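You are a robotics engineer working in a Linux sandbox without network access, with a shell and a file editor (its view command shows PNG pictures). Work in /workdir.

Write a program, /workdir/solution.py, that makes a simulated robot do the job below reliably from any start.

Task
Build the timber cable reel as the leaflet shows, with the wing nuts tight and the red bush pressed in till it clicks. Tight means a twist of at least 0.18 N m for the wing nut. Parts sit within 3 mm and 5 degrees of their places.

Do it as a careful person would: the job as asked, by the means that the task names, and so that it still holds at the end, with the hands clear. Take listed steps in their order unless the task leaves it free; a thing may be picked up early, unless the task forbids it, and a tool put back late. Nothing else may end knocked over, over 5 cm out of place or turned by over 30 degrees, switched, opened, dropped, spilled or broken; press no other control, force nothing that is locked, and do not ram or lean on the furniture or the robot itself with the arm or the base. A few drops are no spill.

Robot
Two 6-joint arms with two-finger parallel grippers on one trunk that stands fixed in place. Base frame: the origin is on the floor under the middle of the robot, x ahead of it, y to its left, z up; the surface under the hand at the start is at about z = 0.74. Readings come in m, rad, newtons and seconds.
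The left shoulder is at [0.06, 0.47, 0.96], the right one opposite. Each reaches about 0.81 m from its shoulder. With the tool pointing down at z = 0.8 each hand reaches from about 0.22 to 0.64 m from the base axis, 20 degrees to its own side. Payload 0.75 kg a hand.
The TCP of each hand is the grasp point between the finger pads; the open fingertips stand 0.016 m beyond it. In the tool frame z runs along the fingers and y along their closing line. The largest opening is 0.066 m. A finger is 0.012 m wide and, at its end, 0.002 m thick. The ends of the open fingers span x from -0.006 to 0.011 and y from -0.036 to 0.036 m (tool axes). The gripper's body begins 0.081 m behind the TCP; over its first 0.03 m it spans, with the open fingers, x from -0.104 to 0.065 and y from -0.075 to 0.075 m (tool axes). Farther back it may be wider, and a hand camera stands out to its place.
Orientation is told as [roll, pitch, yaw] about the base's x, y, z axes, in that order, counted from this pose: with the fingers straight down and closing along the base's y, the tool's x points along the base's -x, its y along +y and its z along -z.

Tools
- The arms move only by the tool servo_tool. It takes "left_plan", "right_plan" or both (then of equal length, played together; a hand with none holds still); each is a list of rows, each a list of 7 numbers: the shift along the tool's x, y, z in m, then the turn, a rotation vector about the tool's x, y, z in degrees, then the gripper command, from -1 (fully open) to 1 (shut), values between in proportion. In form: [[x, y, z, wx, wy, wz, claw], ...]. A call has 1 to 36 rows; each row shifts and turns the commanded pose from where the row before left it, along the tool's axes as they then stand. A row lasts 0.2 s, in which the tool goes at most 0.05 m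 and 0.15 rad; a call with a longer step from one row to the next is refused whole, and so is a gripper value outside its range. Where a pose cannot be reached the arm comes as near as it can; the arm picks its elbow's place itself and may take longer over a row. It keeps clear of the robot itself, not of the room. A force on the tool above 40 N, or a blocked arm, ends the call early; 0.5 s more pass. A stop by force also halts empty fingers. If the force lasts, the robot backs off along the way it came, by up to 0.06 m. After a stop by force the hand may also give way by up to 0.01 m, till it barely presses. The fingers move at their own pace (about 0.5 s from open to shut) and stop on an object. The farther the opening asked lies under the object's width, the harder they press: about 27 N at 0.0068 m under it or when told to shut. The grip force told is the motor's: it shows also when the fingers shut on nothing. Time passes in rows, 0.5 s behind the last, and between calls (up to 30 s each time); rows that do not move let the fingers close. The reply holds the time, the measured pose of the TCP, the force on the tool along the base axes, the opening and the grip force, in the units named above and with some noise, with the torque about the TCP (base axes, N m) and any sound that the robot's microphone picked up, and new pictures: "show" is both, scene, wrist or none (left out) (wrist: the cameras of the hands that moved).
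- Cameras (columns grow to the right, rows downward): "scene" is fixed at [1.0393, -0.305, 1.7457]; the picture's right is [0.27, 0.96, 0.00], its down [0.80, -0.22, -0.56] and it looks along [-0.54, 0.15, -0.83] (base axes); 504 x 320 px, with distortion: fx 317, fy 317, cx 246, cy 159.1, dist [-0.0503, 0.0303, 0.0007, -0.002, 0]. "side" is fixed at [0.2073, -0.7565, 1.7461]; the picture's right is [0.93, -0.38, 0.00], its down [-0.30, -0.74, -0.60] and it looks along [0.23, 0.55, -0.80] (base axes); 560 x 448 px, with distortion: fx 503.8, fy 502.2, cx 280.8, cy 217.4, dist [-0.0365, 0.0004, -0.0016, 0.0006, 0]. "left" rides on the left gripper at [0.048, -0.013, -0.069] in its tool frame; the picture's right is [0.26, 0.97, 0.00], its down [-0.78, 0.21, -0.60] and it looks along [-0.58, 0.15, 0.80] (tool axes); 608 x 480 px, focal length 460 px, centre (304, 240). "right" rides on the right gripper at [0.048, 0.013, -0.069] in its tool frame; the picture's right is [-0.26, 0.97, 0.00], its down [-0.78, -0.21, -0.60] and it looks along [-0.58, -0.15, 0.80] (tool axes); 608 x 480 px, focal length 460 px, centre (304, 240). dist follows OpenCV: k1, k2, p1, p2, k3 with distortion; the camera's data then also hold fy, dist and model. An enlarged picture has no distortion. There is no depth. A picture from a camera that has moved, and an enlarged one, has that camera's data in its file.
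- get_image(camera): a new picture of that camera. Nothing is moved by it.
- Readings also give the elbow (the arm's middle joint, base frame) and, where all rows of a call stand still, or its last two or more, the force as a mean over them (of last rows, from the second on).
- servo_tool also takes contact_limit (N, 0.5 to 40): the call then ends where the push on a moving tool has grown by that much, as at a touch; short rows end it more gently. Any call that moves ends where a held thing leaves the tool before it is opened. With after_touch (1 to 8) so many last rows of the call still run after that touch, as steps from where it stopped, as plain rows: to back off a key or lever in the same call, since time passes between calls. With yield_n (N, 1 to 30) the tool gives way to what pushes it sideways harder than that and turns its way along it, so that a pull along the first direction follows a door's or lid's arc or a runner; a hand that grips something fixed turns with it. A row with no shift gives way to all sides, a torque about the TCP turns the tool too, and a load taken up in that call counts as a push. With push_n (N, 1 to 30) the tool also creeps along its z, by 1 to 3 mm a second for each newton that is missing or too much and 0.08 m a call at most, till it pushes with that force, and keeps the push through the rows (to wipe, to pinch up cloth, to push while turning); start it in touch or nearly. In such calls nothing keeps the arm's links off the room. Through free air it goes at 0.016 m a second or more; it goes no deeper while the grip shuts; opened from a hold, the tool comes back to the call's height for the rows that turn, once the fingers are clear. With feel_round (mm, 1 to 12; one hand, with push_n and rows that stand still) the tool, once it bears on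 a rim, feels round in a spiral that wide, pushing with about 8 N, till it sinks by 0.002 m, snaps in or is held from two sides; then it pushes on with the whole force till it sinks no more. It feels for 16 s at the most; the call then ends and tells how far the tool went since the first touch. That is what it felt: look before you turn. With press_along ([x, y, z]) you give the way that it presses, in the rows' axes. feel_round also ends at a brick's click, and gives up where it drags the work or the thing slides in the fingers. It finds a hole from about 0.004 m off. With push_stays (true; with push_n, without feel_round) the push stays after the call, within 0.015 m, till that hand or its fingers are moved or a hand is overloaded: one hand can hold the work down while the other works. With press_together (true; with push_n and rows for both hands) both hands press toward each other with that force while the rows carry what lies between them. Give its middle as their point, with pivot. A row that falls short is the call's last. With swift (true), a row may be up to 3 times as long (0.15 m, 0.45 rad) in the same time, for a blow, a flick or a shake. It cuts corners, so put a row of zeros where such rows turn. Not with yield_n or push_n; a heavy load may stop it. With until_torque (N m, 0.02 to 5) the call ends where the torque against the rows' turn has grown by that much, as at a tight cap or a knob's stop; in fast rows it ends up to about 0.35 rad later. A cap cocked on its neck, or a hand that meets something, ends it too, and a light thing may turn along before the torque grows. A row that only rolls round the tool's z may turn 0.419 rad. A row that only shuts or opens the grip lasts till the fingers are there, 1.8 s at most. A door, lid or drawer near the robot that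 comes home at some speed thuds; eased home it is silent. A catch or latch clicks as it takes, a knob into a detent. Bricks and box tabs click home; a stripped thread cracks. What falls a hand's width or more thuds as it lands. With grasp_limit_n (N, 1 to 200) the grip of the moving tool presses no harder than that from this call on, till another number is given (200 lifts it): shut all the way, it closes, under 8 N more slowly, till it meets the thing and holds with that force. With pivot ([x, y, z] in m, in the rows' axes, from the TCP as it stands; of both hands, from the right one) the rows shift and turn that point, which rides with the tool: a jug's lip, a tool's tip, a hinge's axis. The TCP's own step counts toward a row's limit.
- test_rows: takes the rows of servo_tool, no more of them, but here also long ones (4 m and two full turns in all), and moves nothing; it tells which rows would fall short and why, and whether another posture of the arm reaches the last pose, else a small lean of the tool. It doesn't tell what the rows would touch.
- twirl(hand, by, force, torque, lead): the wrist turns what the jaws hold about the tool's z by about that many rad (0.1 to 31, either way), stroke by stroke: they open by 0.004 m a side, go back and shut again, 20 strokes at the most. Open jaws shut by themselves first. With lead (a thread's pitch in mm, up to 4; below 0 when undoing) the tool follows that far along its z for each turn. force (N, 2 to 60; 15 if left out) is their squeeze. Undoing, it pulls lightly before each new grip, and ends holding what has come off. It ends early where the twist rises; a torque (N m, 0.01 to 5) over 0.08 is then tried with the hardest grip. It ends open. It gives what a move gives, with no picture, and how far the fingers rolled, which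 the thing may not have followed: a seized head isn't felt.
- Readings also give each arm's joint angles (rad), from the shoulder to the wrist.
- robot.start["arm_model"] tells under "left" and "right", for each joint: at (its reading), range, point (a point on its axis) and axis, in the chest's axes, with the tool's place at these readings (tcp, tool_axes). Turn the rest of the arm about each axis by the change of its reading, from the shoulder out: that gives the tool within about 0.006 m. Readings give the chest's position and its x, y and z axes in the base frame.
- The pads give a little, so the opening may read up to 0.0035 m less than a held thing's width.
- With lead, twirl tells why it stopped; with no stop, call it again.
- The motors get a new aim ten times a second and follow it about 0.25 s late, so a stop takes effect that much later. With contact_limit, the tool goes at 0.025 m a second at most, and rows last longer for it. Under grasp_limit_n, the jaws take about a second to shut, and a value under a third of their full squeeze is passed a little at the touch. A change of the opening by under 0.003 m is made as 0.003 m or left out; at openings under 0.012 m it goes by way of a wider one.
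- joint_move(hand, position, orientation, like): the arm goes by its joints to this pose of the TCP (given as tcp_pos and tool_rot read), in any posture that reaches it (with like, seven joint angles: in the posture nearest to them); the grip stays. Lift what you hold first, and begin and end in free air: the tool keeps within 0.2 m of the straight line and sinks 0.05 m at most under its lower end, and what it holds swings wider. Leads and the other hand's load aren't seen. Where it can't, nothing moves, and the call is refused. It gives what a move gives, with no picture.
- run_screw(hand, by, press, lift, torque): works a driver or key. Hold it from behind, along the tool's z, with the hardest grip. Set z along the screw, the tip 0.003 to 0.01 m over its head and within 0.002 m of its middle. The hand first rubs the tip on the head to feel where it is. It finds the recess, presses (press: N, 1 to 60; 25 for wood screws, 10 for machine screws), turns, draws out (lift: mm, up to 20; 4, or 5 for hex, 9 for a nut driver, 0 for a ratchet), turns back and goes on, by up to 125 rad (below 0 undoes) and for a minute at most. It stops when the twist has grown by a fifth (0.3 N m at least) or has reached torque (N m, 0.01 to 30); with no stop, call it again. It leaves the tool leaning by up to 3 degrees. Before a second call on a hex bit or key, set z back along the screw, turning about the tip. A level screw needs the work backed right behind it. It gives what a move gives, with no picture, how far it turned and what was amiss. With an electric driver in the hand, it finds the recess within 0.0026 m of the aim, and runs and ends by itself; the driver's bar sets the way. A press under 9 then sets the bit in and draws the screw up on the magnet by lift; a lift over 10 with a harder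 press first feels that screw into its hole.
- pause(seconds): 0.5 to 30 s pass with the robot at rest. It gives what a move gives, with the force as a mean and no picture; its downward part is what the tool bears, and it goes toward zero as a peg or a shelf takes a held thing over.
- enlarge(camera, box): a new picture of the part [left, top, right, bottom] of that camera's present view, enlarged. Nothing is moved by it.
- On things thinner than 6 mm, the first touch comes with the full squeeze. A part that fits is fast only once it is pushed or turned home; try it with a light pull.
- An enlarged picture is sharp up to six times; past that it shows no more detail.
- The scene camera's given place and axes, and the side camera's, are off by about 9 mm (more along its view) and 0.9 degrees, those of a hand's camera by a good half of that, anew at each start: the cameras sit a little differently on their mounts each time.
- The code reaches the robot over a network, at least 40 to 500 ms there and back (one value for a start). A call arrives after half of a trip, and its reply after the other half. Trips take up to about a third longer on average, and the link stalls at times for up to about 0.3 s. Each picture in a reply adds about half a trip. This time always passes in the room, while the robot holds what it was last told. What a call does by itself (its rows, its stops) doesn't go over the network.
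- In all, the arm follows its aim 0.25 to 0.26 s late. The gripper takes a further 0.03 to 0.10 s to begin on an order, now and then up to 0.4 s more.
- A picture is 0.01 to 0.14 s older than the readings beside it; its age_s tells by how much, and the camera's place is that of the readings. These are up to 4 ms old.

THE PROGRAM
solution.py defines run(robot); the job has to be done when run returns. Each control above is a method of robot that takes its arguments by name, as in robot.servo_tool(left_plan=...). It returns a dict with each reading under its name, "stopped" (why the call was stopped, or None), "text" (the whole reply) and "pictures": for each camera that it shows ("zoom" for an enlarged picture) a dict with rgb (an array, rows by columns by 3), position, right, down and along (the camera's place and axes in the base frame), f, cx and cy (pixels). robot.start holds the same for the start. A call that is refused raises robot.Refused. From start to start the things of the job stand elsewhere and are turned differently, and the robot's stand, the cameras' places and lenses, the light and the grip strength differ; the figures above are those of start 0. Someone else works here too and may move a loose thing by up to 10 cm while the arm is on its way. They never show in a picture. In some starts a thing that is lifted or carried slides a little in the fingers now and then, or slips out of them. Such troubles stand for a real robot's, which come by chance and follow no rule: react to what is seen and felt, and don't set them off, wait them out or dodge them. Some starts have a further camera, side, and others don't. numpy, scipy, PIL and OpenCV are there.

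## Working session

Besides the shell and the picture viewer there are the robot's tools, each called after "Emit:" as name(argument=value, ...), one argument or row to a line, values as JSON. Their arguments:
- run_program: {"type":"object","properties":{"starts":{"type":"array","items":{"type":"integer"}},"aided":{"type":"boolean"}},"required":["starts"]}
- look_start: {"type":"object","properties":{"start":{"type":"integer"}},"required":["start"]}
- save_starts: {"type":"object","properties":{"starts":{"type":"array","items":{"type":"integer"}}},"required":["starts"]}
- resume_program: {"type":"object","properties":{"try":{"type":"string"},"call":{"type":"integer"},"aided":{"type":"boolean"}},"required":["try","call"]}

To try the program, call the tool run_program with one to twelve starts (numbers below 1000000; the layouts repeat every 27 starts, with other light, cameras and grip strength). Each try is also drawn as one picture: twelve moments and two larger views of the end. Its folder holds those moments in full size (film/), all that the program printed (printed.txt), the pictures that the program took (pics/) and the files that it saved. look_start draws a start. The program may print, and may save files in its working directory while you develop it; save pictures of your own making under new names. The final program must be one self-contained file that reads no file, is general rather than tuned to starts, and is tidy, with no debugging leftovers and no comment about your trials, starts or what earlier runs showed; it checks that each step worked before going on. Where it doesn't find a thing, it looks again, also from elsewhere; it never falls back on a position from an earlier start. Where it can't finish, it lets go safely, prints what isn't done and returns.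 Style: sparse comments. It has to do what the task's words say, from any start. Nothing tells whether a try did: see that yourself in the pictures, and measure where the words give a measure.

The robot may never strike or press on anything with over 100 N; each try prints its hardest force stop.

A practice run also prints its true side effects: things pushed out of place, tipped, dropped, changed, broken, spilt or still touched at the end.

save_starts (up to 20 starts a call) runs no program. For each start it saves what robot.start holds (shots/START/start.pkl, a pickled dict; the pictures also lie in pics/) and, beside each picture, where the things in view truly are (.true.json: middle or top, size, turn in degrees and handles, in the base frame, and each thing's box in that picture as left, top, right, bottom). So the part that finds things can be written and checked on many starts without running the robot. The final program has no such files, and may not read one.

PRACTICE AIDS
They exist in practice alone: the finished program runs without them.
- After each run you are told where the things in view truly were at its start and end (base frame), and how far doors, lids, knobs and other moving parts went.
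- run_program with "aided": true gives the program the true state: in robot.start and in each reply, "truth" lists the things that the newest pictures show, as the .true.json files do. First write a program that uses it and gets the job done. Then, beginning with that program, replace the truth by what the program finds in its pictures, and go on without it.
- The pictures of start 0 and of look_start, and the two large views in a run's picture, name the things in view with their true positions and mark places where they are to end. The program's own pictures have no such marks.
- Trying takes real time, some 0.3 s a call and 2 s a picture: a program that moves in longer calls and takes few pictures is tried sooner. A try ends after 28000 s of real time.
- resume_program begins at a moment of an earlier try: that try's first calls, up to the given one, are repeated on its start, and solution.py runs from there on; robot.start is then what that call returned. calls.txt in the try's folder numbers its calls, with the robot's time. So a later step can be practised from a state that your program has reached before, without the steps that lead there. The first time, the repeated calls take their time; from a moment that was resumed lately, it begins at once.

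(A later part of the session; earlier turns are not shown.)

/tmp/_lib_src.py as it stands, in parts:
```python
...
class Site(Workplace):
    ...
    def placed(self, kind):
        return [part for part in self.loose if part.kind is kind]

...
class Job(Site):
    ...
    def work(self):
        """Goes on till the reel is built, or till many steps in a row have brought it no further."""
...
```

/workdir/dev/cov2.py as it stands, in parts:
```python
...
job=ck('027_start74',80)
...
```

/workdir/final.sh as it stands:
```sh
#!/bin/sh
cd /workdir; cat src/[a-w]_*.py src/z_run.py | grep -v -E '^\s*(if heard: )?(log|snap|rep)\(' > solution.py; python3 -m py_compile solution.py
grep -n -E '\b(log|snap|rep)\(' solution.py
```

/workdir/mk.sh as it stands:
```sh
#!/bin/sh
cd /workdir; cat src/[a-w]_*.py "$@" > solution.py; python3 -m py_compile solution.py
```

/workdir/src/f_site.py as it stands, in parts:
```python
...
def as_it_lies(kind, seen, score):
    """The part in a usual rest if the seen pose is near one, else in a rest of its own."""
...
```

```bash
cd /workdir; echo "033_start260 449" > dev/resume.txt; cat > src/y_exp.py <<'E'

def experiment(job):
    for p in job.placed(WASHER):
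        p.T = as_it_lies(WASHER, p.T, 1).T; p.rest = as_it_lies(WASHER, p.T, 1).rest
    def fit_nut(seat): raise KeyboardInterrupt
    job.__class__.fit_nut = lambda s, seat: fit_nut(seat)
    job.__class__.free_hemmed_in = lambda s: False
    print(job.work())
E
./mk.sh src/x_dev.py src/y_exp.py
```

```text
(no output)
```

Emit:
resume_program(
  try="033_start260",
  call=455,
  aided=true,
)

```text
start 260: the program ran to its end; ended at 1096 s after 31 calls; force stops 0; side effects: none; picture: runs/034_start260/film.png
truly, at the start (base frame, m): lower flange middle [0.513, -0.205, 0.803], turned -92.0 degrees; spindle tube middle [0.54, -0.417, 0.797], turned -112.0 degrees; upper flange middle [0.521, -0.592, 0.756], turned 8.0 degrees; stave middle [0.485, 0.007, 0.796], turned -90.0 degrees; stave middle [0.485, 0.059, 0.796], turned -90.0 degrees; stave middle [0.485, 0.111, 0.796], turned -90.0 degrees; stave middle [0.485, 0.163, 0.796], turned -90.0 degrees; stave middle [0.58, 0.007, 0.796], turned -90.0 degrees; stave middle [0.58, 0.059, 0.796], turned -90.0 degrees; stave middle [0.58, 0.111, 0.796], turned -90.0 degrees; stave middle [0.58, 0.163, 0.796], turned -90.0 degrees; thick washer middle [0.325, -0.005, 0.758], turned -90.0 degrees; thick washer middle [0.325, 0.055, 0.758], turned -90.0 degrees; thick washer middle [0.325, 0.115, 0.758], turned -90.0 degrees; thick washer middle [0.325, 0.175, 0.758], turned -90.0 degrees; wing nut middle [0.484, -0.041, 0.748], turned 38.0 degrees
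truly, at the end (base frame, m): lower flange middle [0.474, -0.25, 0.803], turned -93.0 degrees; spindle tube middle [0.475, -0.25, 0.804], turned -115.0 degrees; upper flange middle [0.474, -0.25, 0.854], turned -4.0 degrees; stave middle [0.542, -0.226, 0.797], turned 19.0 degrees; stave middle [0.452, -0.181, 0.797], turned 109.0 degrees; stave middle [0.539, -0.282, 0.797], turned -26.0 degrees; stave middle [0.505, -0.185, 0.797], turned 64.0 degrees; stave middle [0.409, -0.218, 0.797], turned 154.0 degrees; thick washer middle [0.511, -0.291, 0.856], turned -99.0 degrees; thick washer middle [0.516, -0.213, 0.856], turned -94.0 degrees; thick washer middle [0.433, -0.287, 0.856], turned -175.0 degrees; thick washer middle [0.437, -0.208, 0.856], turned -85.0 degrees; wing nut middle [0.484, -0.041, 0.748], turned 38.0 degrees; wing nut middle [0.497, 0.244, 0.748], turned -116.0 degrees; wing nut middle [0.321, -0.074, 0.748], turned 22.0 degrees; wing nut middle [0.466, -0.763, 0.748], turned -60.0 degrees
key [641.7 412.1] 1043.8
/workdir/runs/033_start260/ck/0449_0.6417_0.4120.pkl
py", line 2678, in <lambda>
    job.__class__.fit_nut = lambda s, seat: fit_nut(seat)
                                            ~~~~~~~^^^^^^
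  File "solution.py", line 2677, in fit_nut
    def fit_nut(seat): raise KeyboardInterrupt
                       ^^^^^^^^^^^^^^^^^^^^^^^
KeyboardInterrupt

built 14 calls 480 pics 6 cpu 2 clock 1096.0
```

```bash
cd /workdir; cat src/c_vision.py src/e_calib.py
```

```text
# ---------------------------------------------------------------- seeing

class Shape:
    """A part as edge samples, round sides and convex solids, in its own frame."""

    def __init__(self, step):
        self.step, self.points, self.along = step, np.zeros((0, 3)), np.zeros((0, 3))
        self.facing, self.rounds, self.solids, self.hulls = np.zeros((0, 3)), [], [], []

    def add(self, points, along, facing=None):
        """With facing (outward, upward), the samples show only from that side."""
        self.points, self.along = np.vstack([self.points, points]), np.vstack([self.along, along])
        self.facing = np.vstack([self.facing, facing[0] * np.cross(along, Z) + facing[1] * Z if facing else 0 * along])
        return self

    def line(self, a, b, step=None, facing=None):
        a, b = np.array(a, float), np.array(b, float)
        n = int(norm(b - a) / (step or self.step)) + 1
        return self.add(a + (b - a) * ((np.arange(n) + 0.5) / n)[:, None], np.tile(unit(b - a), (n, 1)), facing)

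    def loop(self, corners, step=None, facing=None):
        for a, b in zip(corners, np.roll(corners, -1, 0)):
            self.line(a, b, step, facing)
        return self

    def ring(self, r, z, centre=(0, 0, 0), step=None, facing=None):
        points = polygon(r, z, max(10, int(2 * np.pi * r / (step or self.step))))
        return self.add(points + centre, unit(np.cross(Z, points)), facing)

    def solid(self, corners):
        planes = np.unique(np.round(ConvexHull(corners).equations, 7), axis=0)
        middle = np.mean(corners, axis=0)
        self.solids.append((planes, middle, np.linalg.norm(corners - middle, axis=1).max()))
        return self.bulk(corners)

    def bulk(self, corners):
        """A convex piece that is in the hand's way but hides no edges."""
        self.hulls.append(np.asarray(corners))
        return self

    def drum(self, r, low, high, centre=(0, 0, 0), sides=True):
        if sides:
            self.rounds.append((r, low, high, np.array(centre, float)))
        return self.solid(cylinder(r, low, high) + centre)

    def edges(self, eye):
        """The samples that the part itself does not hide from eye."""
        front = ((eye - self.points) * self.facing).sum(1) >= 0
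        points, along = [self.points[front]], [self.along[front]]
        for r, low, high, centre in self.rounds:
            span = norm((eye - centre)[:2])
            if span > 1.2 * r:
                n = int((high - low) / self.step) + 2
                heights = np.outer(low + (high - low) * (np.arange(n) + 0.5) / n, Z)
                for side in (-1, 1):
                    points.append(centre + r * heading(bearing(eye - centre) + side * np.arccos(r / span)) + heights)
                    along.append(np.tile(Z, (n, 1)))
        points, along = np.vstack(points), np.vstack(along)
        seen = ~self.hides(eye, points, -0.15 * MM)
        return points[seen], along[seen]

    def hides(self, eye, points, margin):
        hidden, rays = np.zeros(len(points), bool), points - eye
        directions = unit(rays)
        for planes, middle, radius in self.solids:
            near = np.flatnonzero((directions @ (middle - eye)) ** 2 > norm(middle - eye) ** 2 - (radius + 0.003) ** 2)
            if len(near):
                slope = rays[near] @ planes[:, :3].T + 1e-12
                t = (margin - planes[:, 3] - planes[:, :3] @ eye) / slope
                enter, leave = np.where(slope < 0, t, 0).max(1), np.where(slope > 0, t, 1).min(1)
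                hidden[near] |= enter < np.minimum(leave, 1)
        return hidden


def polygon(r, z, n, phase=0.0):
    a = phase + np.arange(n) * 2 * np.pi / n
    return np.stack([r * np.cos(a), r * np.sin(a), np.full(n, z)], 1)


def cylinder(r, low, high):
    return np.vstack([polygon(r, z, 24 if r < 0.05 else 48) for z in (low, high)])


def box(xs, ys, zs):
    return np.array([(x, y, z) for x in xs for y in ys for z in zs]) * MM


def sample(image, uv):
    flat_uv = np.asarray(uv, np.float32).reshape(-1, 2)
    n = len(flat_uv)
    grid = np.vstack([flat_uv, np.zeros((1024 - n % 1024, 2), np.float32)]).reshape(-1, 1024, 2)
    values = cv2.remap(image, grid, None, cv2.INTER_LINEAR, borderMode=cv2.BORDER_REPLICATE)
    return values.reshape((-1,) + image.shape[2:])[:n].reshape(np.shape(uv)[:-1] + image.shape[2:])


def blur(image, sigma):
    return cv2.GaussianBlur(image.astype(np.float32), (0, 0), sigma)


class View:
    """A picture with the pose of its camera."""

    def __init__(self, picture, arm=None):
        self.rgb, self.f, self.arm, self.wide = picture['rgb'], picture['f'], arm, False
        self.centre = np.array([picture['cx'], picture['cy']]) - 0.5
        self.size = np.array(self.rgb.shape[1::-1])
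        self.open, self.grains, self.hues = self.inside(), {}, {}
        if arm is None:
            self.camera = camera_pose(picture)
            K = np.array([[self.f, 0, self.centre[0]], [0, self.f, self.centre[1]], [0, 0, 1]])
            lens = K.copy()
            lens[1, 1] = picture.get('fy', self.f)
            self.rgb = cv2.undistort(self.rgb, lens, np.array(picture.get('dist', np.zeros(5))), None, K)
        else:
            self.q, self.load, self.width = arm.q, arm.load, arm.width
            self.refresh()

    def inside(self):
        return np.pad(np.ones(self.size[::-1] - 6, np.float32), 3)

    def soft(self):
        return blur(np.sqrt(self.rgb.astype(np.float32)), 0.7)

    def shed(self):
        """Frees the memory of what can be worked out again."""
        vars(self).pop('soft', None)
        self.grains, self.hues = {}, {}

    def refresh(self):
        """Places the camera by the arm's newest calibration, and masks the fingers."""
        self.tool = self.arm.true(self.q, self.load)
        self.camera = self.tool @ self.arm.mount()
        mask = np.zeros(self.rgb.shape[:2], np.uint8)
        for corners in fingers(FINGER_SHADE, self.width):
            cv2.fillConvexPoly(mask, cv2.convexHull(self.project(put(self.tool, corners)).astype(np.int32)), 1)
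        self.open = self.inside() * (1 - cv2.dilate(mask, np.ones((self.arm.doubt,) * 2, np.uint8)))

    @property
    def eye(self):
        return at(self.camera)

    def project(self, points):
        p = (points - self.eye) @ self.camera[:3, :3]
        return p[..., :2] / np.maximum(p[..., 2:], 0.004) * self.f + self.centre

    def ray(self, uv):
        d = (np.asarray(uv, float) - self.centre) / self.f
        return np.concatenate([d, np.ones(d.shape[:-1] + (1,))], -1) @ self.camera[:3, :3].T

    def on_level(self, uv, z):
        d = self.ray(uv)
        return self.eye + d * ((z - self.eye[2]) / np.minimum(d[..., 2:], -1e-3))

    def shows(self, points, others=()):
        points = np.asarray(points, float)
        seen = sample(self.open, np.clip(self.project(points), -5, 2000)) > 0.5
        for shape, T in others:
            seen &= ~shape.hides(put(inv(T), self.eye), put(inv(T), points.reshape(-1, 3)), 0.7 * MM).reshape(seen.shape)
        return seen

    def edges(self, shape, T, others=()):
        """The part's edge samples that this picture should show."""
        points, along = shape.edges(put(inv(T), self.eye))
        seen = self.shows(put(T, points), others)
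        return points[seen], along[seen]

    def across(self, points, along):
        uv = self.project(points)
        t = unit(self.project(points + along * 1e-4) - uv)
        return uv, np.stack([t[..., 1], -t[..., 0]], -1)

    def search(self, uv, normals, reach):
        """Offset and strength of the best edge along each normal."""
        step = 0.5 if reach < 8 else 1.0
        offsets = np.arange(-reach - 2 * step, reach + 2.01 * step, step)
        spots = uv[:, None] + offsets[:, None] * normals[:, None]
        side = 1.2 * np.stack([-normals[:, 1], normals[:, 0]], 1)[:, None]
        profile = sample(self.soft, np.stack([spots - side, spots, spots + side])).mean(0)
        g = np.linalg.norm(profile[:, 2:] - profile[:, :-2], axis=2) / (2 * step)
        offsets = offsets[2:-2]
        peaks = (g[:, 1:-1] >= g[:, 2:]) & (g[:, 1:-1] > g[:, :-2])
        score = peaks * np.minimum(g[:, 1:-1], 1.2) * np.exp(-0.5 * (offsets / (0.8 * reach)) ** 2)
        best, rows = score.argmax(1), np.arange(len(uv))
        a, b, c = g[rows, best], g[rows, best + 1], g[rows, best + 2]
        fine = np.clip(0.5 * (a - c) / np.minimum(a - 2 * b + c, -1e-6), -1, 1)
        return offsets[best] + fine * step, b * (score.max(1) > 0)

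    def grain(self, sigma):
        """Edge directions with their angle doubled, strong and faint edges weighing nearly alike."""
        if sigma not in self.grains:
            soft = blur(self.soft, 0.7)
            gx, gy = (cv2.Sobel(soft, cv2.CV_32F, *d, scale=0.125) for d in ((1, 0), (0, 1)))
            field = np.stack([(gx * gx - gy * gy).sum(2), 2 * (gx * gy).sum(2)], -1)
            field *= (self.open / (np.linalg.norm(field, axis=2) + 0.025))[..., None]
            self.grains[sigma] = blur(field, sigma) * max(1.0, sigma / 1.5) ** 0.5
        return self.grains[sigma]

    def scan(self, shape, T, shifts, sigma, others, most):
        """Summed agreement of the part's edges with the picture at each shift, and their number."""
        points, along = shape.edges(put(inv(T), self.eye))
        points, along = put(T, points), along @ T[:3, :3].T
        keep = np.ones(len(points), bool)
        for other, U in others:
            keep &= ~other.hides(put(inv(U), self.eye), put(inv(U), points), 0.0)
        stride = keep.sum() // most + 1
        points, along = points[keep][::stride], along[keep][::stride]
        if not len(points):
            return np.zeros(len(shifts)), np.zeros(len(shifts))
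        n = self.across(points, along)[1]
        wanted = np.stack([n[:, 0] ** 2 - n[:, 1] ** 2, 2 * n[:, 0] * n[:, 1]], 1)
        uv = np.clip(self.project(points + shifts[:, None]), -5, 2000)
        seen = sample(self.open, uv)
        return ((sample(self.grain(sigma), uv) * wanted).sum(2) * seen).sum(1), seen.sum(1) + 0.15 * len(points)

    def hue(self, name):
        """Where the picture has the colour of wood or of brightly lit wood, or is red or blue."""
        if not self.hues:
            r, g, b = np.moveaxis(blur(self.rgb, 1.0), 2, 0)
            total = r + g + b + 30
            self.hues = {'wood': ((r - b) / total > np.where(r > 215, 0.085, 0.12)) & (g > 0.56 * r) & (g > 1.15 * b),
                         'pale': (r > 160) & (r > 1.15 * b) & (g > 1.14 * b),
                         'red': ((r - g) / total > 0.24) & (g - b < 0.25 * (r - g)),
                         'blue': ((b - r) / total > 0.17) & ((b - g) / total > 0.11)}
        return self.hues[name] * self.open


class Fit:
    """A part's pose found from its edges: T, how many samples were in view and the share that agree."""

    def __init__(self, views, shape, T, spread, reaches=(6, 3, 2), others=(), axes=None, prior=None, pivot=(0, 0, 0),
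                 blunt=1):
        prior = T if prior is None else prior
        about = np.block([[np.eye(3), -skew(prior[:3, :3] @ pivot)], [np.zeros((3, 3)), np.eye(3)]])
        weigh = np.diag(1 / np.array(spread)) @ np.kron(np.eye(2), np.eye(3) if axes is None else axes.T)
        middle, weighed = pose(pivot), weigh @ about
        self.seen, self.share = 0, 0.0
        for reach in reaches:
            pairs = []
            for view in views:
                points, along = view.edges(shape, T, others)
                if len(points):
                    uv, normals = view.across(put(T, points), along @ T[:3, :3].T)
                    offset, strength = view.search(uv, normals, reach)
                    trust = strength ** 4 / (strength ** 4 + 0.2 ** 4)
                    pairs.append((view, points, uv + offset[:, None] * normals, normals, trust))
            if not pairs:
                break
            trust = np.concatenate([pair[4] for pair in pairs])
            for scale in (reach / 2, reach / 4, max(reach / 6, 0.45)):
                J, miss = (np.concatenate(part) for part in zip(*[self.linearise(T, *pair[:4]) for pair in pairs]))
                weights = trust / (1 + (miss / scale) ** 2) ** 2 / max(scale, 0.7 * blunt) ** 2
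                pull = J.T @ (weights * miss) + weighed.T @ weigh @ gap(prior @ middle, T @ middle)
                T = nudge(T, np.linalg.solve(J.T @ (J * weights[:, None]) + weighed.T @ weighed, pull))
            self.seen = len(miss)
            self.share = float(np.mean(trust * (np.abs(miss) < 1.0)))
        self.T = T

    @staticmethod
    def linearise(T, view, points, found, normals):
        points = put(T, points)
        p = (points - view.eye) @ view.camera[:3, :3]
        xy = p[:, :2] / p[:, 2:]
        g = np.c_[normals, -(normals * xy).sum(1)] * (view.f / p[:, 2:]) @ view.camera[:3, :3].T
        return np.c_[g, np.cross(points - at(T), g)], ((found - xy * view.f - view.centre) * normals).sum(1)


def ranged(T, prior, point, eye, spread, axes=np.eye(3)):
    """T slid along the line of sight toward the prior, since size tells the range only roughly."""
    sight, off = unit(put(T, point) - eye), put(T, point) - put(prior, point)
    a, b = sight @ axes / spread, off @ axes / spread
    return moved(T, sight * np.clip(-(a @ b) / (a @ a + (2.2 * MM) ** -2), -4 * MM, 4 * MM))


def square(reach, step):
    side = np.arange(-round(reach / step), round(reach / step) + 1) * step
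    return np.stack(np.broadcast_arrays(side[:, None], side, 0.0), -1).reshape(-1, 3)


def best_pose(views, shape, poses, shifts, sigma, others=(), most=150):
    """The score and pose, of all poses under all shifts, whose edges agree best with the pictures."""
    best = -1.0, poses[0]
    for T in poses:
        total, count = np.sum([view.scan(shape, T, shifts, sigma, others, most) for view in views], axis=0)
        score = total / np.maximum(count, 1)
        if score.max() > best[0]:
            best = float(score.max()), moved(T, shifts[score.argmax()])
    return best


# ---------------------------------------------------------------- calibration

ERROR_SPREAD = np.r_[np.full(6, 0.035), 3.5 * MM, 3.5 * MM, 9 * MM, np.full(3, 0.008), 0.002, 0.004, 0.006, 0.006]
LOOSE = [0.05, 0.05, 0.02, 0.06, 0.06, 0.1]


def in_wood(view):
    """The view with only the wood showing."""
    plain = copy.copy(view)
    plain.soft, plain.grains = np.repeat(3 * blur(view.hue('wood'), 1.5)[..., None], 3, 2), {}
    return plain


def rough_lower(view, T, reach):
    """The lower flange from a guess within reach, by a camera whose pose is not trusted."""
    plain = in_wood(view)
    T = best_pose([plain], OUTLINE, [T], square(reach, 5 * MM), 5)[1]
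    T = Fit([plain], OUTLINE, T, [0.05, 0.05, 0.015, 0.04, 0.04, 0.01], (20, 10, 5)).T
    T = Fit([view], RIM, T, LOOSE, (5, 3, 2)).T
    turns = [best_pose([view], LOWER, [T @ flat(0, 0, 0, a)], np.zeros((1, 3)), 3) for a in np.arange(-45, 45, 2) * DEG]
    U = max(turns, key=first)[1]
    starts = [(U @ flat(0, 0, 0, a), reaches) for a in (0, -0.04, 0.04) for reaches in ((3, 2, 2), (10, 6, 4, 2.5, 2))]
    return max((Fit([view], LOWER, U, LOOSE, reaches) for U, reaches in starts), key=lambda fit: fit.share)


class Calibration:
    """Works out the errors of both arms' readings from their sightings of the lower flange."""

    def __init__(self, arms, flange):
        self.arms, self.flange, self.sightings, self.tips = arms, flange, {}, {}

    def add(self, view, T):
        if not self.sightings:
            self.flange = flat(T[0, 3], T[1, 3], BENCH, yaw_of(T))
        self.sightings[view] = inv(view.camera) @ T

    def add_fingers(self, views):
        """Notes in which directions the camera has its own open fingertips."""
        view, arm = copy.copy(views[0]), views[0].arm
        view.soft, view.grains = np.median([view.soft for view in views[:9]], axis=0), {}
        view.camera, view.open, axes = arm.lens, view.inside(), arm.lens[:3, :3]
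        ranges = [pose(axes[:, 2] * d * MM) for d in range(-30, 31, 3)]
        T = best_pose([view], FINGER_EDGES, ranges, square(13 * MM, 0.7 * MM) @ axes.T, 3)[1]
        fit = Fit([view], FINGER_EDGES, T, ERROR_SPREAD[6:12], (8, 5, 3, 2), axes=axes, prior=np.eye(4), pivot=view.eye)
        log('  fingers', round(fit.share, 2), fit.seen, at(inv(arm.lens) @ inv(fit.T) @ arm.lens) * 1e3)
        if fit.share > 0.7:
            self.tips[arm] = unit(put(inv(arm.lens) @ fit.T, FINGER_TIPS))

    def misses(self, arms):
        out = []
        for view, seen in self.sightings.items():
            if view.arm in arms:
                T = view.arm.true(view.q, view.load) @ view.arm.mount() @ seen
                d = gap(T @ flat(0, 0, PLY), self.flange @ flat(0, 0, PLY))
                d[5] = wrap(d[5], np.pi / 4)
                out.append(d / np.array([0.4 * MM, 0.4 * MM, 0.5 * MM, 0.004, 0.004, 0.005]))
        return np.array(out)

    def solve(self):
        """Only both arms together tell how each is turned about its base."""
        arms = [arm for arm in self.arms if any(view.arm is arm for view in self.sightings)]

        def residuals(p):
            for k, arm in enumerate(arms):
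                arm.error = p[3 + 16 * k:19 + 16 * k].copy()
            self.flange = flat(p[0], p[1], BENCH, p[2])
            tips = [(unit(put(inv(arm.mount()), FINGER_TIPS)) - self.tips[arm]).ravel() / 0.002 for arm in self.tips]
            return np.concatenate(tips + [arm.error / ERROR_SPREAD for arm in arms] + [self.misses(arms).ravel()])

        start = np.concatenate([self.flange[:2, 3], [yaw_of(self.flange)]] + [arm.error for arm in arms])
        scale = np.concatenate([np.full(3, 0.01)] + [ERROR_SPREAD] * len(arms))
        if arms:
            residuals(least_squares(residuals, start, x_scale=scale, loss='soft_l1', f_scale=3, ftol=1e-4, max_nfev=20).x)

    def revise(self, views):
        """Fits the flange anew in each picture, beginning where all of them together put it."""
        for view in views:
            view.refresh()
        trials = [[Fit([view], LOWER, self.flange @ flat(0, 0, 0, turn), LOOSE, (5, 3, 2, 2)) for view in views]
                  for turn in (0, np.pi / 4)]
        turned = int(np.argmax([sum(fit.share for fit in fits) for fits in trials]))
        self.flange = self.flange @ flat(0, 0, 0, turned * np.pi / 4)
        for view, fit in zip(views, trials[turned]):
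            self.sightings.pop(view, None)
            view.shed()
            if fit.share > 0.68 and fit.seen > 150:
                self.sightings[view] = inv(view.camera) @ fit.T

    def stations(self, arm, room, count, seed):
        """Postures to see the flange from that together tell most about the arm's errors."""
        rng, found, target = np.random.default_rng(seed), [], at(self.flange) + Z * 0.03
        for _ in range(4000):
            R = rot(np.r_[rng.normal(size=2) * 0.45, 0]) @ downward(rng.uniform(-np.pi, np.pi))
            T = arm.viewpoint(target, R, rng.uniform(0.27, 0.42), 130)
            steep = unit(at(T @ arm.lens) - target)[2] > 0.68 and R[2, 2] < -0.6
            q = arm.solve(T, 0.08) if steep and T[2, 3] > 0.97 and 0.24 < T[0, 3] < 0.56 else None
            if len(found) == 70:
                break
            if q is not None and room.cost(T, OPENING) == 0:
                _, axes, points = arm.chain(q)
                found.append((q, np.vstack([np.cross(axes, target - points).T / MM, axes.T / 0.008])))
        known, chosen = np.diag(np.r_[np.full(6, 0.035), 0.03, 0.03, 1e-4, 1e-3, 1e-3, 0.1] ** -2.0), []
        for _ in range(min(count, len(found))):
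            gains = [np.c_[J, np.diag([1 / MM] * 3 + [125] * 3)] for _, J in found]
            best = int(np.argmax([np.linalg.slogdet(known + J.T @ J)[1] for J in gains]))
            known += gains[best].T @ gains[best]
            chosen.append(found.pop(best)[0])
        chosen.sort(key=lambda q: q[5], reverse=bool(arm.q[5] > 0))
        return chosen
```

```bash
cd /workdir; ./final.sh; wc solution.py; grep -n '#' solution.py; grep -n -E 'open\(|import |truth|pickle|print' solution.py; awk 'length>130' solution.py | wc -l; cat dev/dry.py | head -70
```

```text
1196:    bright = np.log((view.rgb.min(2) if kind.colour == 'steel' else view.rgb.max(2)).astype(np.float32) + 12)
1388:        r, g, b = np.moveaxis(np.log(blur(colours, 1.0) + 4), 2, 0)
  2542  16671 128197 solution.py
23:# ---------------------------------------------------------------- poses
126:# ---------------------------------------------------------------- arms
130:# How far each joint gives under the arm's own weight and under a load, in rad per N m.
132:# Half the band in which friction holds each joint against its command, in rad, and what each N m adds to it.
136:# How far off a joint ends once it has been moved.
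475:# ---------------------------------------------------------------- seeing
765:# ---------------------------------------------------------------- the hand
833:# ---------------------------------------------------------------- the parts (origins at their feet)
950:    # Leaning forward, the hand's camera sees the stave's foot.
963:    # One that stands on its edge is taken from above and let go leaning, so that it falls flat.
982:    # Let go on the edge of its barrel, it falls upright.
989:    # A lying nut that is hard to get at is taken by the barrel's ends, or slantwise.
1019:# ---------------------------------------------------------------- calibration
1129:# ---------------------------------------------------------------- finding parts
1333:# ---------------------------------------------------------------- the bench and what stands on it
1448:# ---------------------------------------------------------------- handling
1630:                # The flat pads square it up, so a slant seen across them is mostly an error of sight.
1780:        # Each time that there was no way, the hand is let a little closer to things.
1831:# ---------------------------------------------------------------- getting ready
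2064:# ---------------------------------------------------------------- building
2074:# How far off the aim, in mm, a part is tried after each miss.
2430:            # What stands on a rod or has clicked home is not to be pulled at.
2:import contextlib
3:import copy
4:import functools
5:import itertools
7:import cv2
8:import numpy as np
9:from scipy.optimize import least_squares
10:from scipy.spatial import ConvexHull
1405:    def top(self, footprints):
1407:        known = (self.plain > 0) | (grown(footprints.astype(np.uint8), 10 * MM) > 0)
2542:    print('Not done: %s (%s).' % (job.undone(), trouble) if trouble else 'The reel is built.')
2
"""Kinematic dry run of the planner over survey checkpoints."""
from maps import *
import off,lib,multiprocessing,traceback
EV=[]
def _log(*a):
    if a[0] in('pick','set','TROUBLE','fetch','shift','site','drag'): EV.append(a)
lib.log=_log
def follow(s,path,**k):
    path=list(path); s.parked=False
    for q in path:
        if meets_trunk(s.chain(q)[0],s.opening or s._w): EV.append(('TRUNK',s.side,at(s.true(q))*1e3)); break
    if path: s.q=path[-1]
    return True
Arm.follow=follow; Arm.send=lambda s,*a,**k:True; Arm._w=0.007
Arm.width=property(lambda s: s.opening if s.opening>0 else s._w)
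Arm.twist=property(lambda s:0.0)
Arm.settle=lambda s,*a,**k:0
def dip(s,point,z,*a): s.q=s.dipped(point,z); return z
Arm.dip=dip
def press(s,goal,*a): s.glide(goal); return 0
Arm.press=press
def td(s,goal,w): s.line_up(goal,PADS); s.q=s.solve(goal,-.06)
Arm.touch_down=td
def roll(s,a,*x,**k): s.q=s.q+ROLL*a; return True
Arm.roll=roll; Arm.look=lambda s:True
_pick=Job.pick
def pick(s,arm,part,grasp): arm._w=grasp.width-1.5*MM; return _pick(s,arm,part,grasp)
Job.pick=pick
_drag=Job.drag
def drag(s,t): s.right._w=.007; return _drag(s,t)
Job.drag=drag
Job.see=lambda s,v,part,*a:part.T
Job.see_reel=lambda s,*a,**k:s.reel
Job.see_held=lambda s,arm,v:(None,None)
Job.confirm=lambda s,*a:None
Job.find_reel=lambda s:s.view_of(s.right,at(s.reel),.36)
def aside(s,seat):
    if s.view_of(s.left, at(s.reel) + Z * 0.07, 0.36, lean=0.6, beside=True) is None: EV.append(('NOASIDE',))
    return s.reel@seat@inv(s.right.held)
Job.aim_from_aside=aside
def start_nut(s,seat):
    arm=s.right; seats = [moved(seat, Z * THREAD) @ flat(0, 0, 0, turn) for turn in TURNS]
    seat = min(seats, key=lambda seat: abs(arm.unchain(s.reel @ seat @ inv(arm.held))[5] + FIRST_TURN / 2))
    g=s.approach(seat,Z*.025); arm.line_up(g,at(arm.held)); return seat
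Job.start_nut=start_nut
def wind(s,nut):
    arm=s.right; nut.T,arm.opening=s.reel@nut.begun,BY_WINGS.opening
    s.go(arm,s.by_wings(nut)@BACK); arm.glide(s.by_wings(nut)); arm.glide(arm.raised(arm.tool@BACK,0)); s.record(nut,moved(nut.begun,-Z*THREAD))
Job.wind=wind
Job.press_home=lambda s,b:s.record(b,b.begun)
def scatter(job,rng,kinds):
    for p in job.loose:
        if p.kind in kinds:
            h=job.heights(p); free=depth_in(job.top&(h==0))
            for _ in range(500):
                if p.kind is NUT: xy=np.array([rng.uniform(.24,.7),rng.uniform(-.5,.45)])
                else: xy=p.middle[:2]+heading(rng.uniform(0,7))[:2]*rng.uniform(.03,.1)
                if free[cell_of(xy)]>(p.rest.extent+2*MM) and min(norm(xy-a.base[:2]) for a in job.arms)<.68 and xy[0]>.23:
                    p.T=flat(*xy,BENCH,rng.uniform(0,7))@p.rest.T; break
def one(arg):
    l,seed=arg; del EV[:]; job=ck(R[l],9999) if l!=17 else ck('029_start125',41); t=time.process_time()
    for a in job.arms: a.parked=False
    if seed: scatter(job,np.random.default_rng(seed*100+l),(NUT,BUSH,TUBE) if seed%2==0 else (NUT,))
    err=None
    try:
        for i in range(90):
            if not job.step(): break
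        else: raise Trouble('loop')
    except Exception as e:
        err=repr(e) if isinstance(e,Trouble) else traceback.format_exc()
```

Emit:
run_program(
  starts=[300,301,302,303,304,305,306,307,308,309],
  aided=false,
)

```text
start 300: the program ran to its end; ended at 2062 s after 873 calls; force stops 0; side effects: none; picture: runs/035_start300/film.png
truly, at the start (base frame, m): lower flange middle [0.567, -0.13, 0.803], turned -95.0 degrees; spindle tube middle [0.604, -0.306, 0.797], turned -102.0 degrees; upper flange middle [0.524, -0.478, 0.756], turned -81.0 degrees; stave middle [0.535, 0.057, 0.796], turned -90.0 degrees; stave middle [0.535, 0.109, 0.796], turned -90.0 degrees; stave middle [0.535, 0.161, 0.796], turned -90.0 degrees; stave middle [0.535, 0.213, 0.796], turned -90.0 degrees; stave middle [0.63, 0.057, 0.796], turned -90.0 degrees; stave middle [0.63, 0.109, 0.796], turned -90.0 degrees; stave middle [0.63, 0.161, 0.796], turned -90.0 degrees; stave middle [0.63, 0.213, 0.796], turned -90.0 degrees; thick washer middle [0.375, 0.045, 0.758], turned -90.0 degrees; thick washer middle [0.375, 0.105, 0.758], turned -90.0 degrees; thick washer middle [0.375, 0.165, 0.758], turned -90.0 degrees; thick washer middle [0.375, 0.225, 0.758], turned -90.0 degrees; wing nut middle [0.44, 0.211, 0.756], turned 143.0 degrees
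truly, at the end (base frame, m): lower flange middle [0.408, -0.25, 0.803], turned -96.0 degrees; spindle tube middle [0.408, -0.251, 0.804], turned -110.0 degrees; upper flange middle [0.408, -0.25, 0.854], turned -96.0 degrees; stave middle [0.373, -0.313, 0.797], turned -119.0 degrees; stave middle [0.428, -0.319, 0.797], turned -74.0 degrees; stave middle [0.477, -0.23, 0.797], turned 16.0 degrees; stave middle [0.389, -0.181, 0.797], turned 106.0 degrees; stave middle [0.471, -0.285, 0.797], turned -29.0 degrees; stave middle [0.443, -0.187, 0.797], turned 61.0 degrees; stave middle [0.345, -0.215, 0.797], turned 151.0 degrees; stave middle [0.339, -0.27, 0.797], turned -163.0 degrees; thick washer middle [0.443, -0.294, 0.856], turned -101.0 degrees; thick washer middle [0.452, -0.215, 0.856], turned -100.0 degrees; thick washer middle [0.373, -0.207, 0.856], turned -88.0 degrees; thick washer middle [0.365, -0.285, 0.856], turned -89.0 degrees; wing nut middle [0.452, -0.215, 0.868], turned -81.0 degrees
The reel is built.

start 301: the program ran to its end; ended at 1974 s after 941 calls; force stops 0; side effects: none; picture: runs/035_start301/film.png
truly, at the start (base frame, m): lower flange middle [0.455, -0.069, 0.803], turned -92.0 degrees; spindle tube middle [0.524, -0.25, 0.797], turned -87.0 degrees; upper flange middle [0.431, -0.45, 0.756], turned 88.0 degrees; stave middle [0.485, 0.107, 0.796], turned -90.0 degrees; stave middle [0.485, 0.159, 0.796], turned -90.0 degrees; stave middle [0.485, 0.211, 0.796], turned -90.0 degrees; stave middle [0.485, 0.263, 0.796], turned -90.0 degrees; stave middle [0.58, 0.107, 0.796], turned -90.0 degrees; stave middle [0.58, 0.159, 0.796], turned -90.0 degrees; stave middle [0.58, 0.211, 0.796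], turned -90.0 degrees; stave middle [0.58, 0.263, 0.796], turned -90.0 degrees; thick washer middle [0.325, 0.095, 0.758], turned -90.0 degrees; thick washer middle [0.325, 0.155, 0.758], turned -90.0 degrees; thick washer middle [0.325, 0.215, 0.758], turned -90.0 degrees; thick washer middle [0.325, 0.275, 0.758], turned -90.0 degrees; wing nut middle [0.353, -0.279, 0.748], turned -71.0 degrees
truly, at the end (base frame, m): lower flange middle [0.346, -0.205, 0.803], turned -80.0 degrees; spindle tube middle [0.346, -0.205, 0.804], turned -75.0 degrees; upper flange middle [0.347, -0.205, 0.854], turned 100.0 degrees; stave middle [0.331, -0.275, 0.797], turned -102.0 degrees; stave middle [0.386, -0.265, 0.797], turned -57.0 degrees; stave middle [0.407, -0.166, 0.797], turned 33.0 degrees; stave middle [0.309, -0.143, 0.797], turned 122.0 degrees; stave middle [0.417, -0.22, 0.797], turned -12.0 degrees; stave middle [0.362, -0.134, 0.797], turned 78.0 degrees; stave middle [0.276, -0.189, 0.797], turned 168.0 degrees; stave middle [0.286, -0.244, 0.797], turned -147.0 degrees; thick washer middle [0.393, -0.236, 0.856], turned -89.0 degrees; thick washer middle [0.378, -0.159, 0.856], turned -72.0 degrees; thick washer middle [0.301, -0.173, 0.856], turned -87.0 degrees; thick washer middle [0.315, -0.251, 0.856], turned -87.0 degrees; wing nut middle [0.392, -0.237, 0.868], turned -81.0 degrees
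The reel is built.

start 302: the program ran to its end; ended at 2230 s after 946 calls; force stops 0; side effects: none; picture: runs/035_start302/film.png
truly, at the start (base frame, m): lower flange middle [0.483, -0.142, 0.803], turned -85.0 degrees; spindle tube middle [0.596, -0.313, 0.797], turned -103.0 degrees; upper flange middle [0.54, -0.539, 0.756], turned -21.0 degrees; stave middle [0.485, 0.057, 0.796], turned -90.0 degrees; stave middle [0.485, 0.109, 0.796], turned -90.0 degrees; stave middle [0.485, 0.161, 0.796], turned -90.0 degrees; stave middle [0.485, 0.213, 0.796], turned -90.0 degrees; stave middle [0.58, 0.057, 0.796], turned -90.0 degrees; stave middle [0.58, 0.109, 0.796], turned -90.0 degrees; stave middle [0.58, 0.161, 0.796], turned -90.0 degrees; stave middle [0.58, 0.213, 0.796], turned -90.0 degrees; thick washer middle [0.325, 0.045, 0.758], turned -90.0 degrees; thick washer middle [0.325, 0.105, 0.758], turned -90.0 degrees; thick washer middle [0.325, 0.165, 0.758], turned -90.0 degrees; thick washer middle [0.325, 0.225, 0.758], turned -90.0 degrees; wing nut middle [0.313, -0.02, 0.748], turned 172.0 degrees
truly, at the end (base frame, m): lower flange middle [0.386, -0.268, 0.803], turned -91.0 degrees; spindle tube middle [0.386, -0.268, 0.804], turned -104.0 degrees; upper flange middle [0.386, -0.268, 0.854], turned -1.0 degrees; stave middle [0.358, -0.335, 0.797], turned -113.0 degrees; stave middle [0.413, -0.335, 0.797], turned -68.0 degrees; stave middle [0.453, -0.241, 0.797], turned 22.0 degrees; stave middle [0.36, -0.201, 0.797], turned 111.0 degrees; stave middle [0.453, -0.297, 0.797], turned -23.0 degrees; stave middle [0.415, -0.202, 0.797], turned 67.0 degrees; stave middle [0.32, -0.239, 0.797], turned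 157.0 degrees; stave middle [0.32, -0.295, 0.797], turned -158.0 degrees; thick washer middle [0.426, -0.308, 0.856], turned -102.0 degrees; thick washer middle [0.426, -0.229, 0.856], turned -97.0 degrees; thick washer middle [0.347, -0.228, 0.856], turned -85.0 degrees; thick washer middle [0.346, -0.307, 0.856], turned -97.0 degrees; wing nut middle [0.426, -0.308, 0.868], turned 96.0 degrees
The reel is built.

start 303: the program ran to its end; ended at 2026 s after 982 calls; force stops 1, the hardest at 40 N; side effects: none; picture: runs/035_start303/film.png
truly, at the start (base frame, m): lower flange middle [0.375, -0.053, 0.803], turned 179.0 degrees; spindle tube middle [0.542, -0.159, 0.797], turned -68.0 degrees; upper flange middle [0.383, -0.382, 0.756], turned -102.0 degrees; stave middle [0.435, 0.157, 0.796], turned -90.0 degrees; stave middle [0.435, 0.209, 0.796], turned -90.0 degrees; stave middle [0.435, 0.261, 0.796], turned -90.0 degrees; stave middle [0.435, 0.313, 0.796], turned -90.0 degrees; stave middle [0.53, 0.157, 0.796], turned -90.0 degrees; stave middle [0.53, 0.209, 0.796], turned -90.0 degrees; stave middle [0.53, 0.261, 0.796], turned -90.0 degrees; stave middle [0.53, 0.313, 0.796], turned -90.0 degrees; thick washer middle [0.275, 0.145, 0.758], turned -90.0 degrees; thick washer middle [0.275, 0.205, 0.758], turned -90.0 degrees; thick washer middle [0.275, 0.265, 0.758], turned -90.0 degrees; thick washer middle [0.275, 0.325, 0.758], turned -90.0 degrees; wing nut middle [0.562, 0.38, 0.748], turned -147.0 degrees
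truly, at the end (base frame, m): lower flange middle [0.335, -0.148, 0.803], turned 178.0 degrees; spindle tube middle [0.335, -0.148, 0.804], turned -71.0 degrees; upper flange middle [0.335, -0.148, 0.854], turned -92.0 degrees; stave middle [0.36, -0.216, 0.797], turned -70.0 degrees; stave middle [0.4, -0.179, 0.797], turned -25.0 degrees; stave middle [0.366, -0.083, 0.797], turned 65.0 degrees; stave middle [0.267, -0.173, 0.797], turned -160.0 degrees; stave middle [0.403, -0.124, 0.797], turned 20.0 degrees; stave middle [0.311, -0.08, 0.797], turned 110.0 degrees; stave middle [0.269, -0.118, 0.797], turned 155.0 degrees; stave middle [0.304, -0.213, 0.797], turned -115.0 degrees; thick washer middle [0.372, -0.189, 0.856], turned -85.0 degrees; thick washer middle [0.376, -0.11, 0.856], turned -83.0 degrees; thick washer middle [0.297, -0.106, 0.856], turned -86.0 degrees; thick washer middle [0.294, -0.185, 0.856], turned -92.0 degrees; wing nut middle [0.297, -0.107, 0.868], turned 106.0 degrees
The reel is built.

start 304: the program ran to its end; ended at 1837 s after 906 calls; force stops 0; side effects: none; picture: runs/035_start304/film.png
truly, at the start (base frame, m): lower flange middle [0.439, -0.16, 0.803], turned -88.0 degrees; spindle tube middle [0.484, -0.394, 0.797], turned -103.0 degrees; upper flange middle [0.452, -0.564, 0.756], turned -89.0 degrees; stave middle [0.435, 0.057, 0.796], turned -90.0 degrees; stave middle [0.435, 0.109, 0.796], turned -90.0 degrees; stave middle [0.435, 0.161, 0.796], turned -90.0 degrees; stave middle [0.435, 0.213, 0.796], turned -90.0 degrees; stave middle [0.53, 0.057, 0.796], turned -90.0 degrees; stave middle [0.53, 0.109, 0.796], turned -90.0 degrees; stave middle [0.53, 0.161, 0.796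], turned -90.0 degrees; stave middle [0.53, 0.213, 0.796], turned -90.0 degrees; thick washer middle [0.275, 0.045, 0.758], turned -90.0 degrees; thick washer middle [0.275, 0.105, 0.758], turned -90.0 degrees; thick washer middle [0.275, 0.165, 0.758], turned -90.0 degrees; thick washer middle [0.275, 0.225, 0.758], turned -90.0 degrees; wing nut middle [0.432, 0.007, 0.748], turned 84.0 degrees
truly, at the end (base frame, m): lower flange middle [0.39, -0.205, 0.803], turned -90.0 degrees; spindle tube middle [0.39, -0.206, 0.804], turned -105.0 degrees; upper flange middle [0.39, -0.206, 0.854], turned -90.0 degrees; stave middle [0.362, -0.272, 0.797], turned -113.0 degrees; stave middle [0.417, -0.272, 0.797], turned -68.0 degrees; stave middle [0.457, -0.178, 0.797], turned 22.0 degrees; stave middle [0.364, -0.138, 0.797], turned 112.0 degrees; stave middle [0.457, -0.233, 0.797], turned -23.0 degrees; stave middle [0.418, -0.139, 0.797], turned 67.0 degrees; stave middle [0.324, -0.177, 0.797], turned 157.0 degrees; stave middle [0.323, -0.233, 0.797], turned -158.0 degrees; thick washer middle [0.429, -0.245, 0.856], turned -100.0 degrees; thick washer middle [0.43, -0.166, 0.856], turned -71.0 degrees; thick washer middle [0.351, -0.165, 0.856], turned -84.0 degrees; thick washer middle [0.35, -0.245, 0.856], turned -82.0 degrees; wing nut middle [0.43, -0.245, 0.868], turned 134.0 degrees
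The reel is built.

start 305: the program ran to its end; ended at 1809 s after 892 calls; force stops 0; side effects: none; picture: runs/035_start305/film.png
truly, at the start (base frame, m): lower flange middle [0.466, -0.104, 0.803], turned -91.0 degrees; spindle tube middle [0.521, -0.289, 0.797], turned -82.0 degrees; upper flange middle [0.45, -0.467, 0.756], turned 175.0 degrees; stave middle [0.485, 0.107, 0.796], turned -90.0 degrees; stave middle [0.485, 0.159, 0.796], turned -90.0 degrees; stave middle [0.485, 0.211, 0.796], turned -90.0 degrees; stave middle [0.485, 0.263, 0.796], turned -90.0 degrees; stave middle [0.58, 0.107, 0.796], turned -90.0 degrees; stave middle [0.58, 0.159, 0.796], turned -90.0 degrees; stave middle [0.58, 0.211, 0.796], turned -90.0 degrees; stave middle [0.58, 0.263, 0.796], turned -90.0 degrees; thick washer middle [0.325, 0.095, 0.758], turned -90.0 degrees; thick washer middle [0.325, 0.155, 0.758], turned -90.0 degrees; thick washer middle [0.325, 0.215, 0.758], turned -90.0 degrees; thick washer middle [0.325, 0.275, 0.758], turned -90.0 degrees; wing nut middle [0.388, 0.141, 0.756], turned -80.0 degrees
truly, at the end (base frame, m): lower flange middle [0.386, -0.193, 0.803], turned -92.0 degrees; spindle tube middle [0.386, -0.192, 0.804], turned -108.0 degrees; upper flange middle [0.386, -0.192, 0.854], turned 178.0 degrees; stave middle [0.356, -0.258, 0.797], turned -114.0 degrees; stave middle [0.411, -0.26, 0.797], turned -70.0 degrees; stave middle [0.451, -0.223, 0.797], turned -25.0 degrees; stave middle [0.416, -0.127, 0.797], turned 65.0 degrees; stave middle [0.32, -0.162, 0.797], turned 155.0 degrees; stave middle [0.453, -0.168, 0.797], turned 20.0 degrees; stave middle [0.361, -0.125, 0.797], turned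 110.0 degrees; stave middle [0.318, -0.218, 0.797], turned -160.0 degrees; thick washer middle [0.426, -0.154, 0.856], turned -95.0 degrees; thick washer middle [0.347, -0.152, 0.856], turned -98.0 degrees; wing nut middle [0.427, -0.155, 0.868], turned -50.0 degrees; wing nut middle [0.424, -0.234, 0.868], turned -67.0 degrees; wing nut middle [0.347, -0.152, 0.868], turned -44.0 degrees
The reel is built.

start 306: the program ran to its end; ended at 2161 s after 934 calls; force stops 1, the hardest at 40 N; side effects: none; picture: runs/035_start306/film.png
truly, at the start (base frame, m): lower flange middle [0.48, -0.1, 0.803], turned -90.0 degrees; spindle tube middle [0.629, -0.286, 0.797], turned -72.0 degrees; upper flange middle [0.447, -0.385, 0.756], turned -92.0 degrees; stave middle [0.485, 0.107, 0.796], turned -90.0 degrees; stave middle [0.485, 0.159, 0.796], turned -90.0 degrees; stave middle [0.485, 0.211, 0.796], turned -90.0 degrees; stave middle [0.485, 0.263, 0.796], turned -90.0 degrees; stave middle [0.58, 0.107, 0.796], turned -90.0 degrees; stave middle [0.58, 0.159, 0.796], turned -90.0 degrees; stave middle [0.58, 0.211, 0.796], turned -90.0 degrees; stave middle [0.58, 0.263, 0.796], turned -90.0 degrees; thick washer middle [0.325, 0.095, 0.758], turned -90.0 degrees; thick washer middle [0.325, 0.155, 0.758], turned -90.0 degrees; thick washer middle [0.325, 0.215, 0.758], turned -90.0 degrees; thick washer middle [0.325, 0.275, 0.758], turned -90.0 degrees; wing nut middle [0.391, 0.348, 0.748], turned -114.0 degrees
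truly, at the end (base frame, m): lower flange middle [0.375, -0.156, 0.803], turned -113.0 degrees; spindle tube middle [0.376, -0.156, 0.804], turned -96.0 degrees; upper flange middle [0.375, -0.156, 0.854], turned -114.0 degrees; stave middle [0.375, -0.228, 0.797], turned -91.0 degrees; stave middle [0.425, -0.208, 0.797], turned -46.0 degrees; stave middle [0.428, -0.106, 0.797], turned 44.0 degrees; stave middle [0.326, -0.103, 0.797], turned 134.0 degrees; stave middle [0.447, -0.158, 0.797], turned -1.0 degrees; stave middle [0.378, -0.084, 0.797], turned 89.0 degrees; stave middle [0.303, -0.155, 0.797], turned 179.0 degrees; stave middle [0.324, -0.207, 0.797], turned -136.0 degrees; thick washer middle [0.396, -0.208, 0.856], turned -121.0 degrees; thick washer middle [0.427, -0.135, 0.856], turned -112.0 degrees; thick washer middle [0.355, -0.104, 0.856], turned -106.0 degrees; thick washer middle [0.324, -0.176, 0.856], turned -122.0 degrees; wing nut middle [0.355, -0.104, 0.868], turned 110.0 degrees
The reel is built.

start 307: the program ran to its end; ended at 2622 s after 1050 calls; force stops 0; side effects: none; picture: runs/035_start307/film.png
truly, at the start (base frame, m): lower flange middle [0.434, -0.148, 0.803], turned -91.0 degrees; spindle tube middle [0.569, -0.332, 0.797], turned -78.0 degrees; upper flange middle [0.507, -0.575, 0.756], turned -52.0 degrees; stave middle [0.435, 0.057, 0.796], turned -90.0 degrees; stave middle [0.435, 0.109, 0.796], turned -90.0 degrees; stave middle [0.435, 0.161, 0.796], turned -90.0 degrees; stave middle [0.435, 0.213, 0.796], turned -90.0 degrees; stave middle [0.53, 0.057, 0.796], turned -90.0 degrees; stave middle [0.53, 0.109, 0.796], turned -90.0 degrees; stave middle [0.53, 0.161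, 0.796], turned -90.0 degrees; stave middle [0.53, 0.213, 0.796], turned -90.0 degrees; thick washer middle [0.275, 0.045, 0.758], turned -90.0 degrees; thick washer middle [0.275, 0.105, 0.758], turned -90.0 degrees; thick washer middle [0.275, 0.165, 0.758], turned -90.0 degrees; thick washer middle [0.275, 0.225, 0.758], turned -90.0 degrees; wing nut middle [0.6, -0.069, 0.748], turned 68.0 degrees
truly, at the end (base frame, m): lower flange middle [0.397, -0.201, 0.803], turned -88.0 degrees; spindle tube middle [0.396, -0.2, 0.804], turned -73.0 degrees; upper flange middle [0.397, -0.201, 0.854], turned -89.0 degrees; stave middle [0.371, -0.268, 0.797], turned -111.0 degrees; stave middle [0.425, -0.267, 0.797], turned -66.0 degrees; stave middle [0.462, -0.171, 0.797], turned 24.0 degrees; stave middle [0.367, -0.135, 0.797], turned 114.0 degrees; stave middle [0.464, -0.226, 0.797], turned -21.0 degrees; stave middle [0.423, -0.133, 0.797], turned 69.0 degrees; stave middle [0.329, -0.175, 0.797], turned 159.0 degrees; stave middle [0.331, -0.23, 0.797], turned -156.0 degrees; thick washer middle [0.434, -0.16, 0.856], turned -67.0 degrees; thick washer middle [0.355, -0.163, 0.856], turned -95.0 degrees; thick washer middle [0.358, -0.242, 0.856], turned -84.0 degrees; wing nut middle [0.359, -0.241, 0.868], turned 121.0 degrees; wing nut middle [0.435, -0.16, 0.868], turned -101.0 degrees
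The reel is built.

start 308: the program ran to its end; ended at 1920 s after 951 calls; force stops 0; side effects: none; picture: runs/035_start308/film.png
truly, at the start (base frame, m): lower flange middle [0.43, -0.114, 0.803], turned 179.0 degrees; spindle tube middle [0.591, -0.218, 0.797], turned -53.0 degrees; upper flange middle [0.596, -0.518, 0.756], turned -178.0 degrees; stave middle [0.485, 0.107, 0.796], turned -90.0 degrees; stave middle [0.485, 0.159, 0.796], turned -90.0 degrees; stave middle [0.485, 0.211, 0.796], turned -90.0 degrees; stave middle [0.485, 0.263, 0.796], turned -90.0 degrees; stave middle [0.58, 0.107, 0.796], turned -90.0 degrees; stave middle [0.58, 0.159, 0.796], turned -90.0 degrees; stave middle [0.58, 0.211, 0.796], turned -90.0 degrees; stave middle [0.58, 0.263, 0.796], turned -90.0 degrees; thick washer middle [0.325, 0.095, 0.758], turned -90.0 degrees; thick washer middle [0.325, 0.155, 0.758], turned -90.0 degrees; thick washer middle [0.325, 0.215, 0.758], turned -90.0 degrees; thick washer middle [0.325, 0.275, 0.758], turned -90.0 degrees; wing nut middle [0.408, 0.397, 0.748], turned -51.0 degrees
truly, at the end (base frame, m): lower flange middle [0.371, -0.185, 0.803], turned 172.0 degrees; spindle tube middle [0.371, -0.185, 0.804], turned -61.0 degrees; upper flange middle [0.371, -0.185, 0.854], turned 172.0 degrees; stave middle [0.389, -0.255, 0.797], turned -76.0 degrees; stave middle [0.433, -0.222, 0.797], turned -31.0 degrees; stave middle [0.409, -0.123, 0.797], turned 59.0 degrees; stave middle [0.309, -0.148, 0.797], turned 149.0 degrees; stave middle [0.441, -0.167, 0.797], turned 14.0 degrees; stave middle [0.354, -0.115, 0.797], turned 104.0 degrees; stave middle [0.301, -0.202, 0.797], turned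 -166.0 degrees; stave middle [0.334, -0.247, 0.797], turned -121.0 degrees; thick washer middle [0.405, -0.229, 0.856], turned -105.0 degrees; thick washer middle [0.416, -0.151, 0.856], turned -106.0 degrees; thick washer middle [0.338, -0.14, 0.856], turned -105.0 degrees; thick washer middle [0.327, -0.218, 0.856], turned -91.0 degrees; wing nut middle [0.338, -0.14, 0.868], turned -46.0 degrees
The reel is built.

start 309: the program ran to its end; ended at 1896 s after 959 calls; force stops 0; side effects: none; picture: runs/035_start309/film.png
truly, at the start (base frame, m): lower flange middle [0.511, -0.146, 0.803], turned -2.0 degrees; spindle tube middle [0.489, -0.301, 0.797], turned -78.0 degrees; upper flange middle [0.597, -0.549, 0.756], turned 14.0 degrees; stave middle [0.485, 0.057, 0.796], turned -90.0 degrees; stave middle [0.485, 0.109, 0.796], turned -90.0 degrees; stave middle [0.485, 0.161, 0.796], turned -90.0 degrees; stave middle [0.485, 0.213, 0.796], turned -90.0 degrees; stave middle [0.58, 0.057, 0.796], turned -90.0 degrees; stave middle [0.58, 0.109, 0.796], turned -90.0 degrees; stave middle [0.58, 0.161, 0.796], turned -90.0 degrees; stave middle [0.58, 0.213, 0.796], turned -90.0 degrees; thick washer middle [0.325, 0.045, 0.758], turned -90.0 degrees; thick washer middle [0.325, 0.105, 0.758], turned -90.0 degrees; thick washer middle [0.325, 0.165, 0.758], turned -90.0 degrees; thick washer middle [0.325, 0.225, 0.758], turned -90.0 degrees; wing nut middle [0.467, 0.325, 0.748], turned -120.0 degrees
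truly, at the end (base frame, m): lower flange middle [0.401, -0.234, 0.803], turned -11.0 degrees; spindle tube middle [0.401, -0.235, 0.804], turned -88.0 degrees; upper flange middle [0.401, -0.234, 0.854], turned -11.0 degrees; stave middle [0.362, -0.294, 0.797], turned -123.0 degrees; stave middle [0.416, -0.305, 0.797], turned -78.0 degrees; stave middle [0.472, -0.219, 0.797], turned 12.0 degrees; stave middle [0.388, -0.163, 0.797], turned 101.0 degrees; stave middle [0.462, -0.273, 0.797], turned -33.0 degrees; stave middle [0.442, -0.174, 0.797], turned 56.0 degrees; stave middle [0.341, -0.194, 0.797], turned 146.0 degrees; stave middle [0.331, -0.249, 0.797], turned -168.0 degrees; thick washer middle [0.433, -0.28, 0.856], turned -110.0 degrees; thick washer middle [0.37, -0.188, 0.856], turned -111.0 degrees; thick washer middle [0.448, -0.203, 0.856], turned -93.0 degrees; thick washer middle [0.355, -0.265, 0.856], turned -100.0 degrees; wing nut middle [0.355, -0.265, 0.868], turned -79.0 degrees
The reel is built.
```

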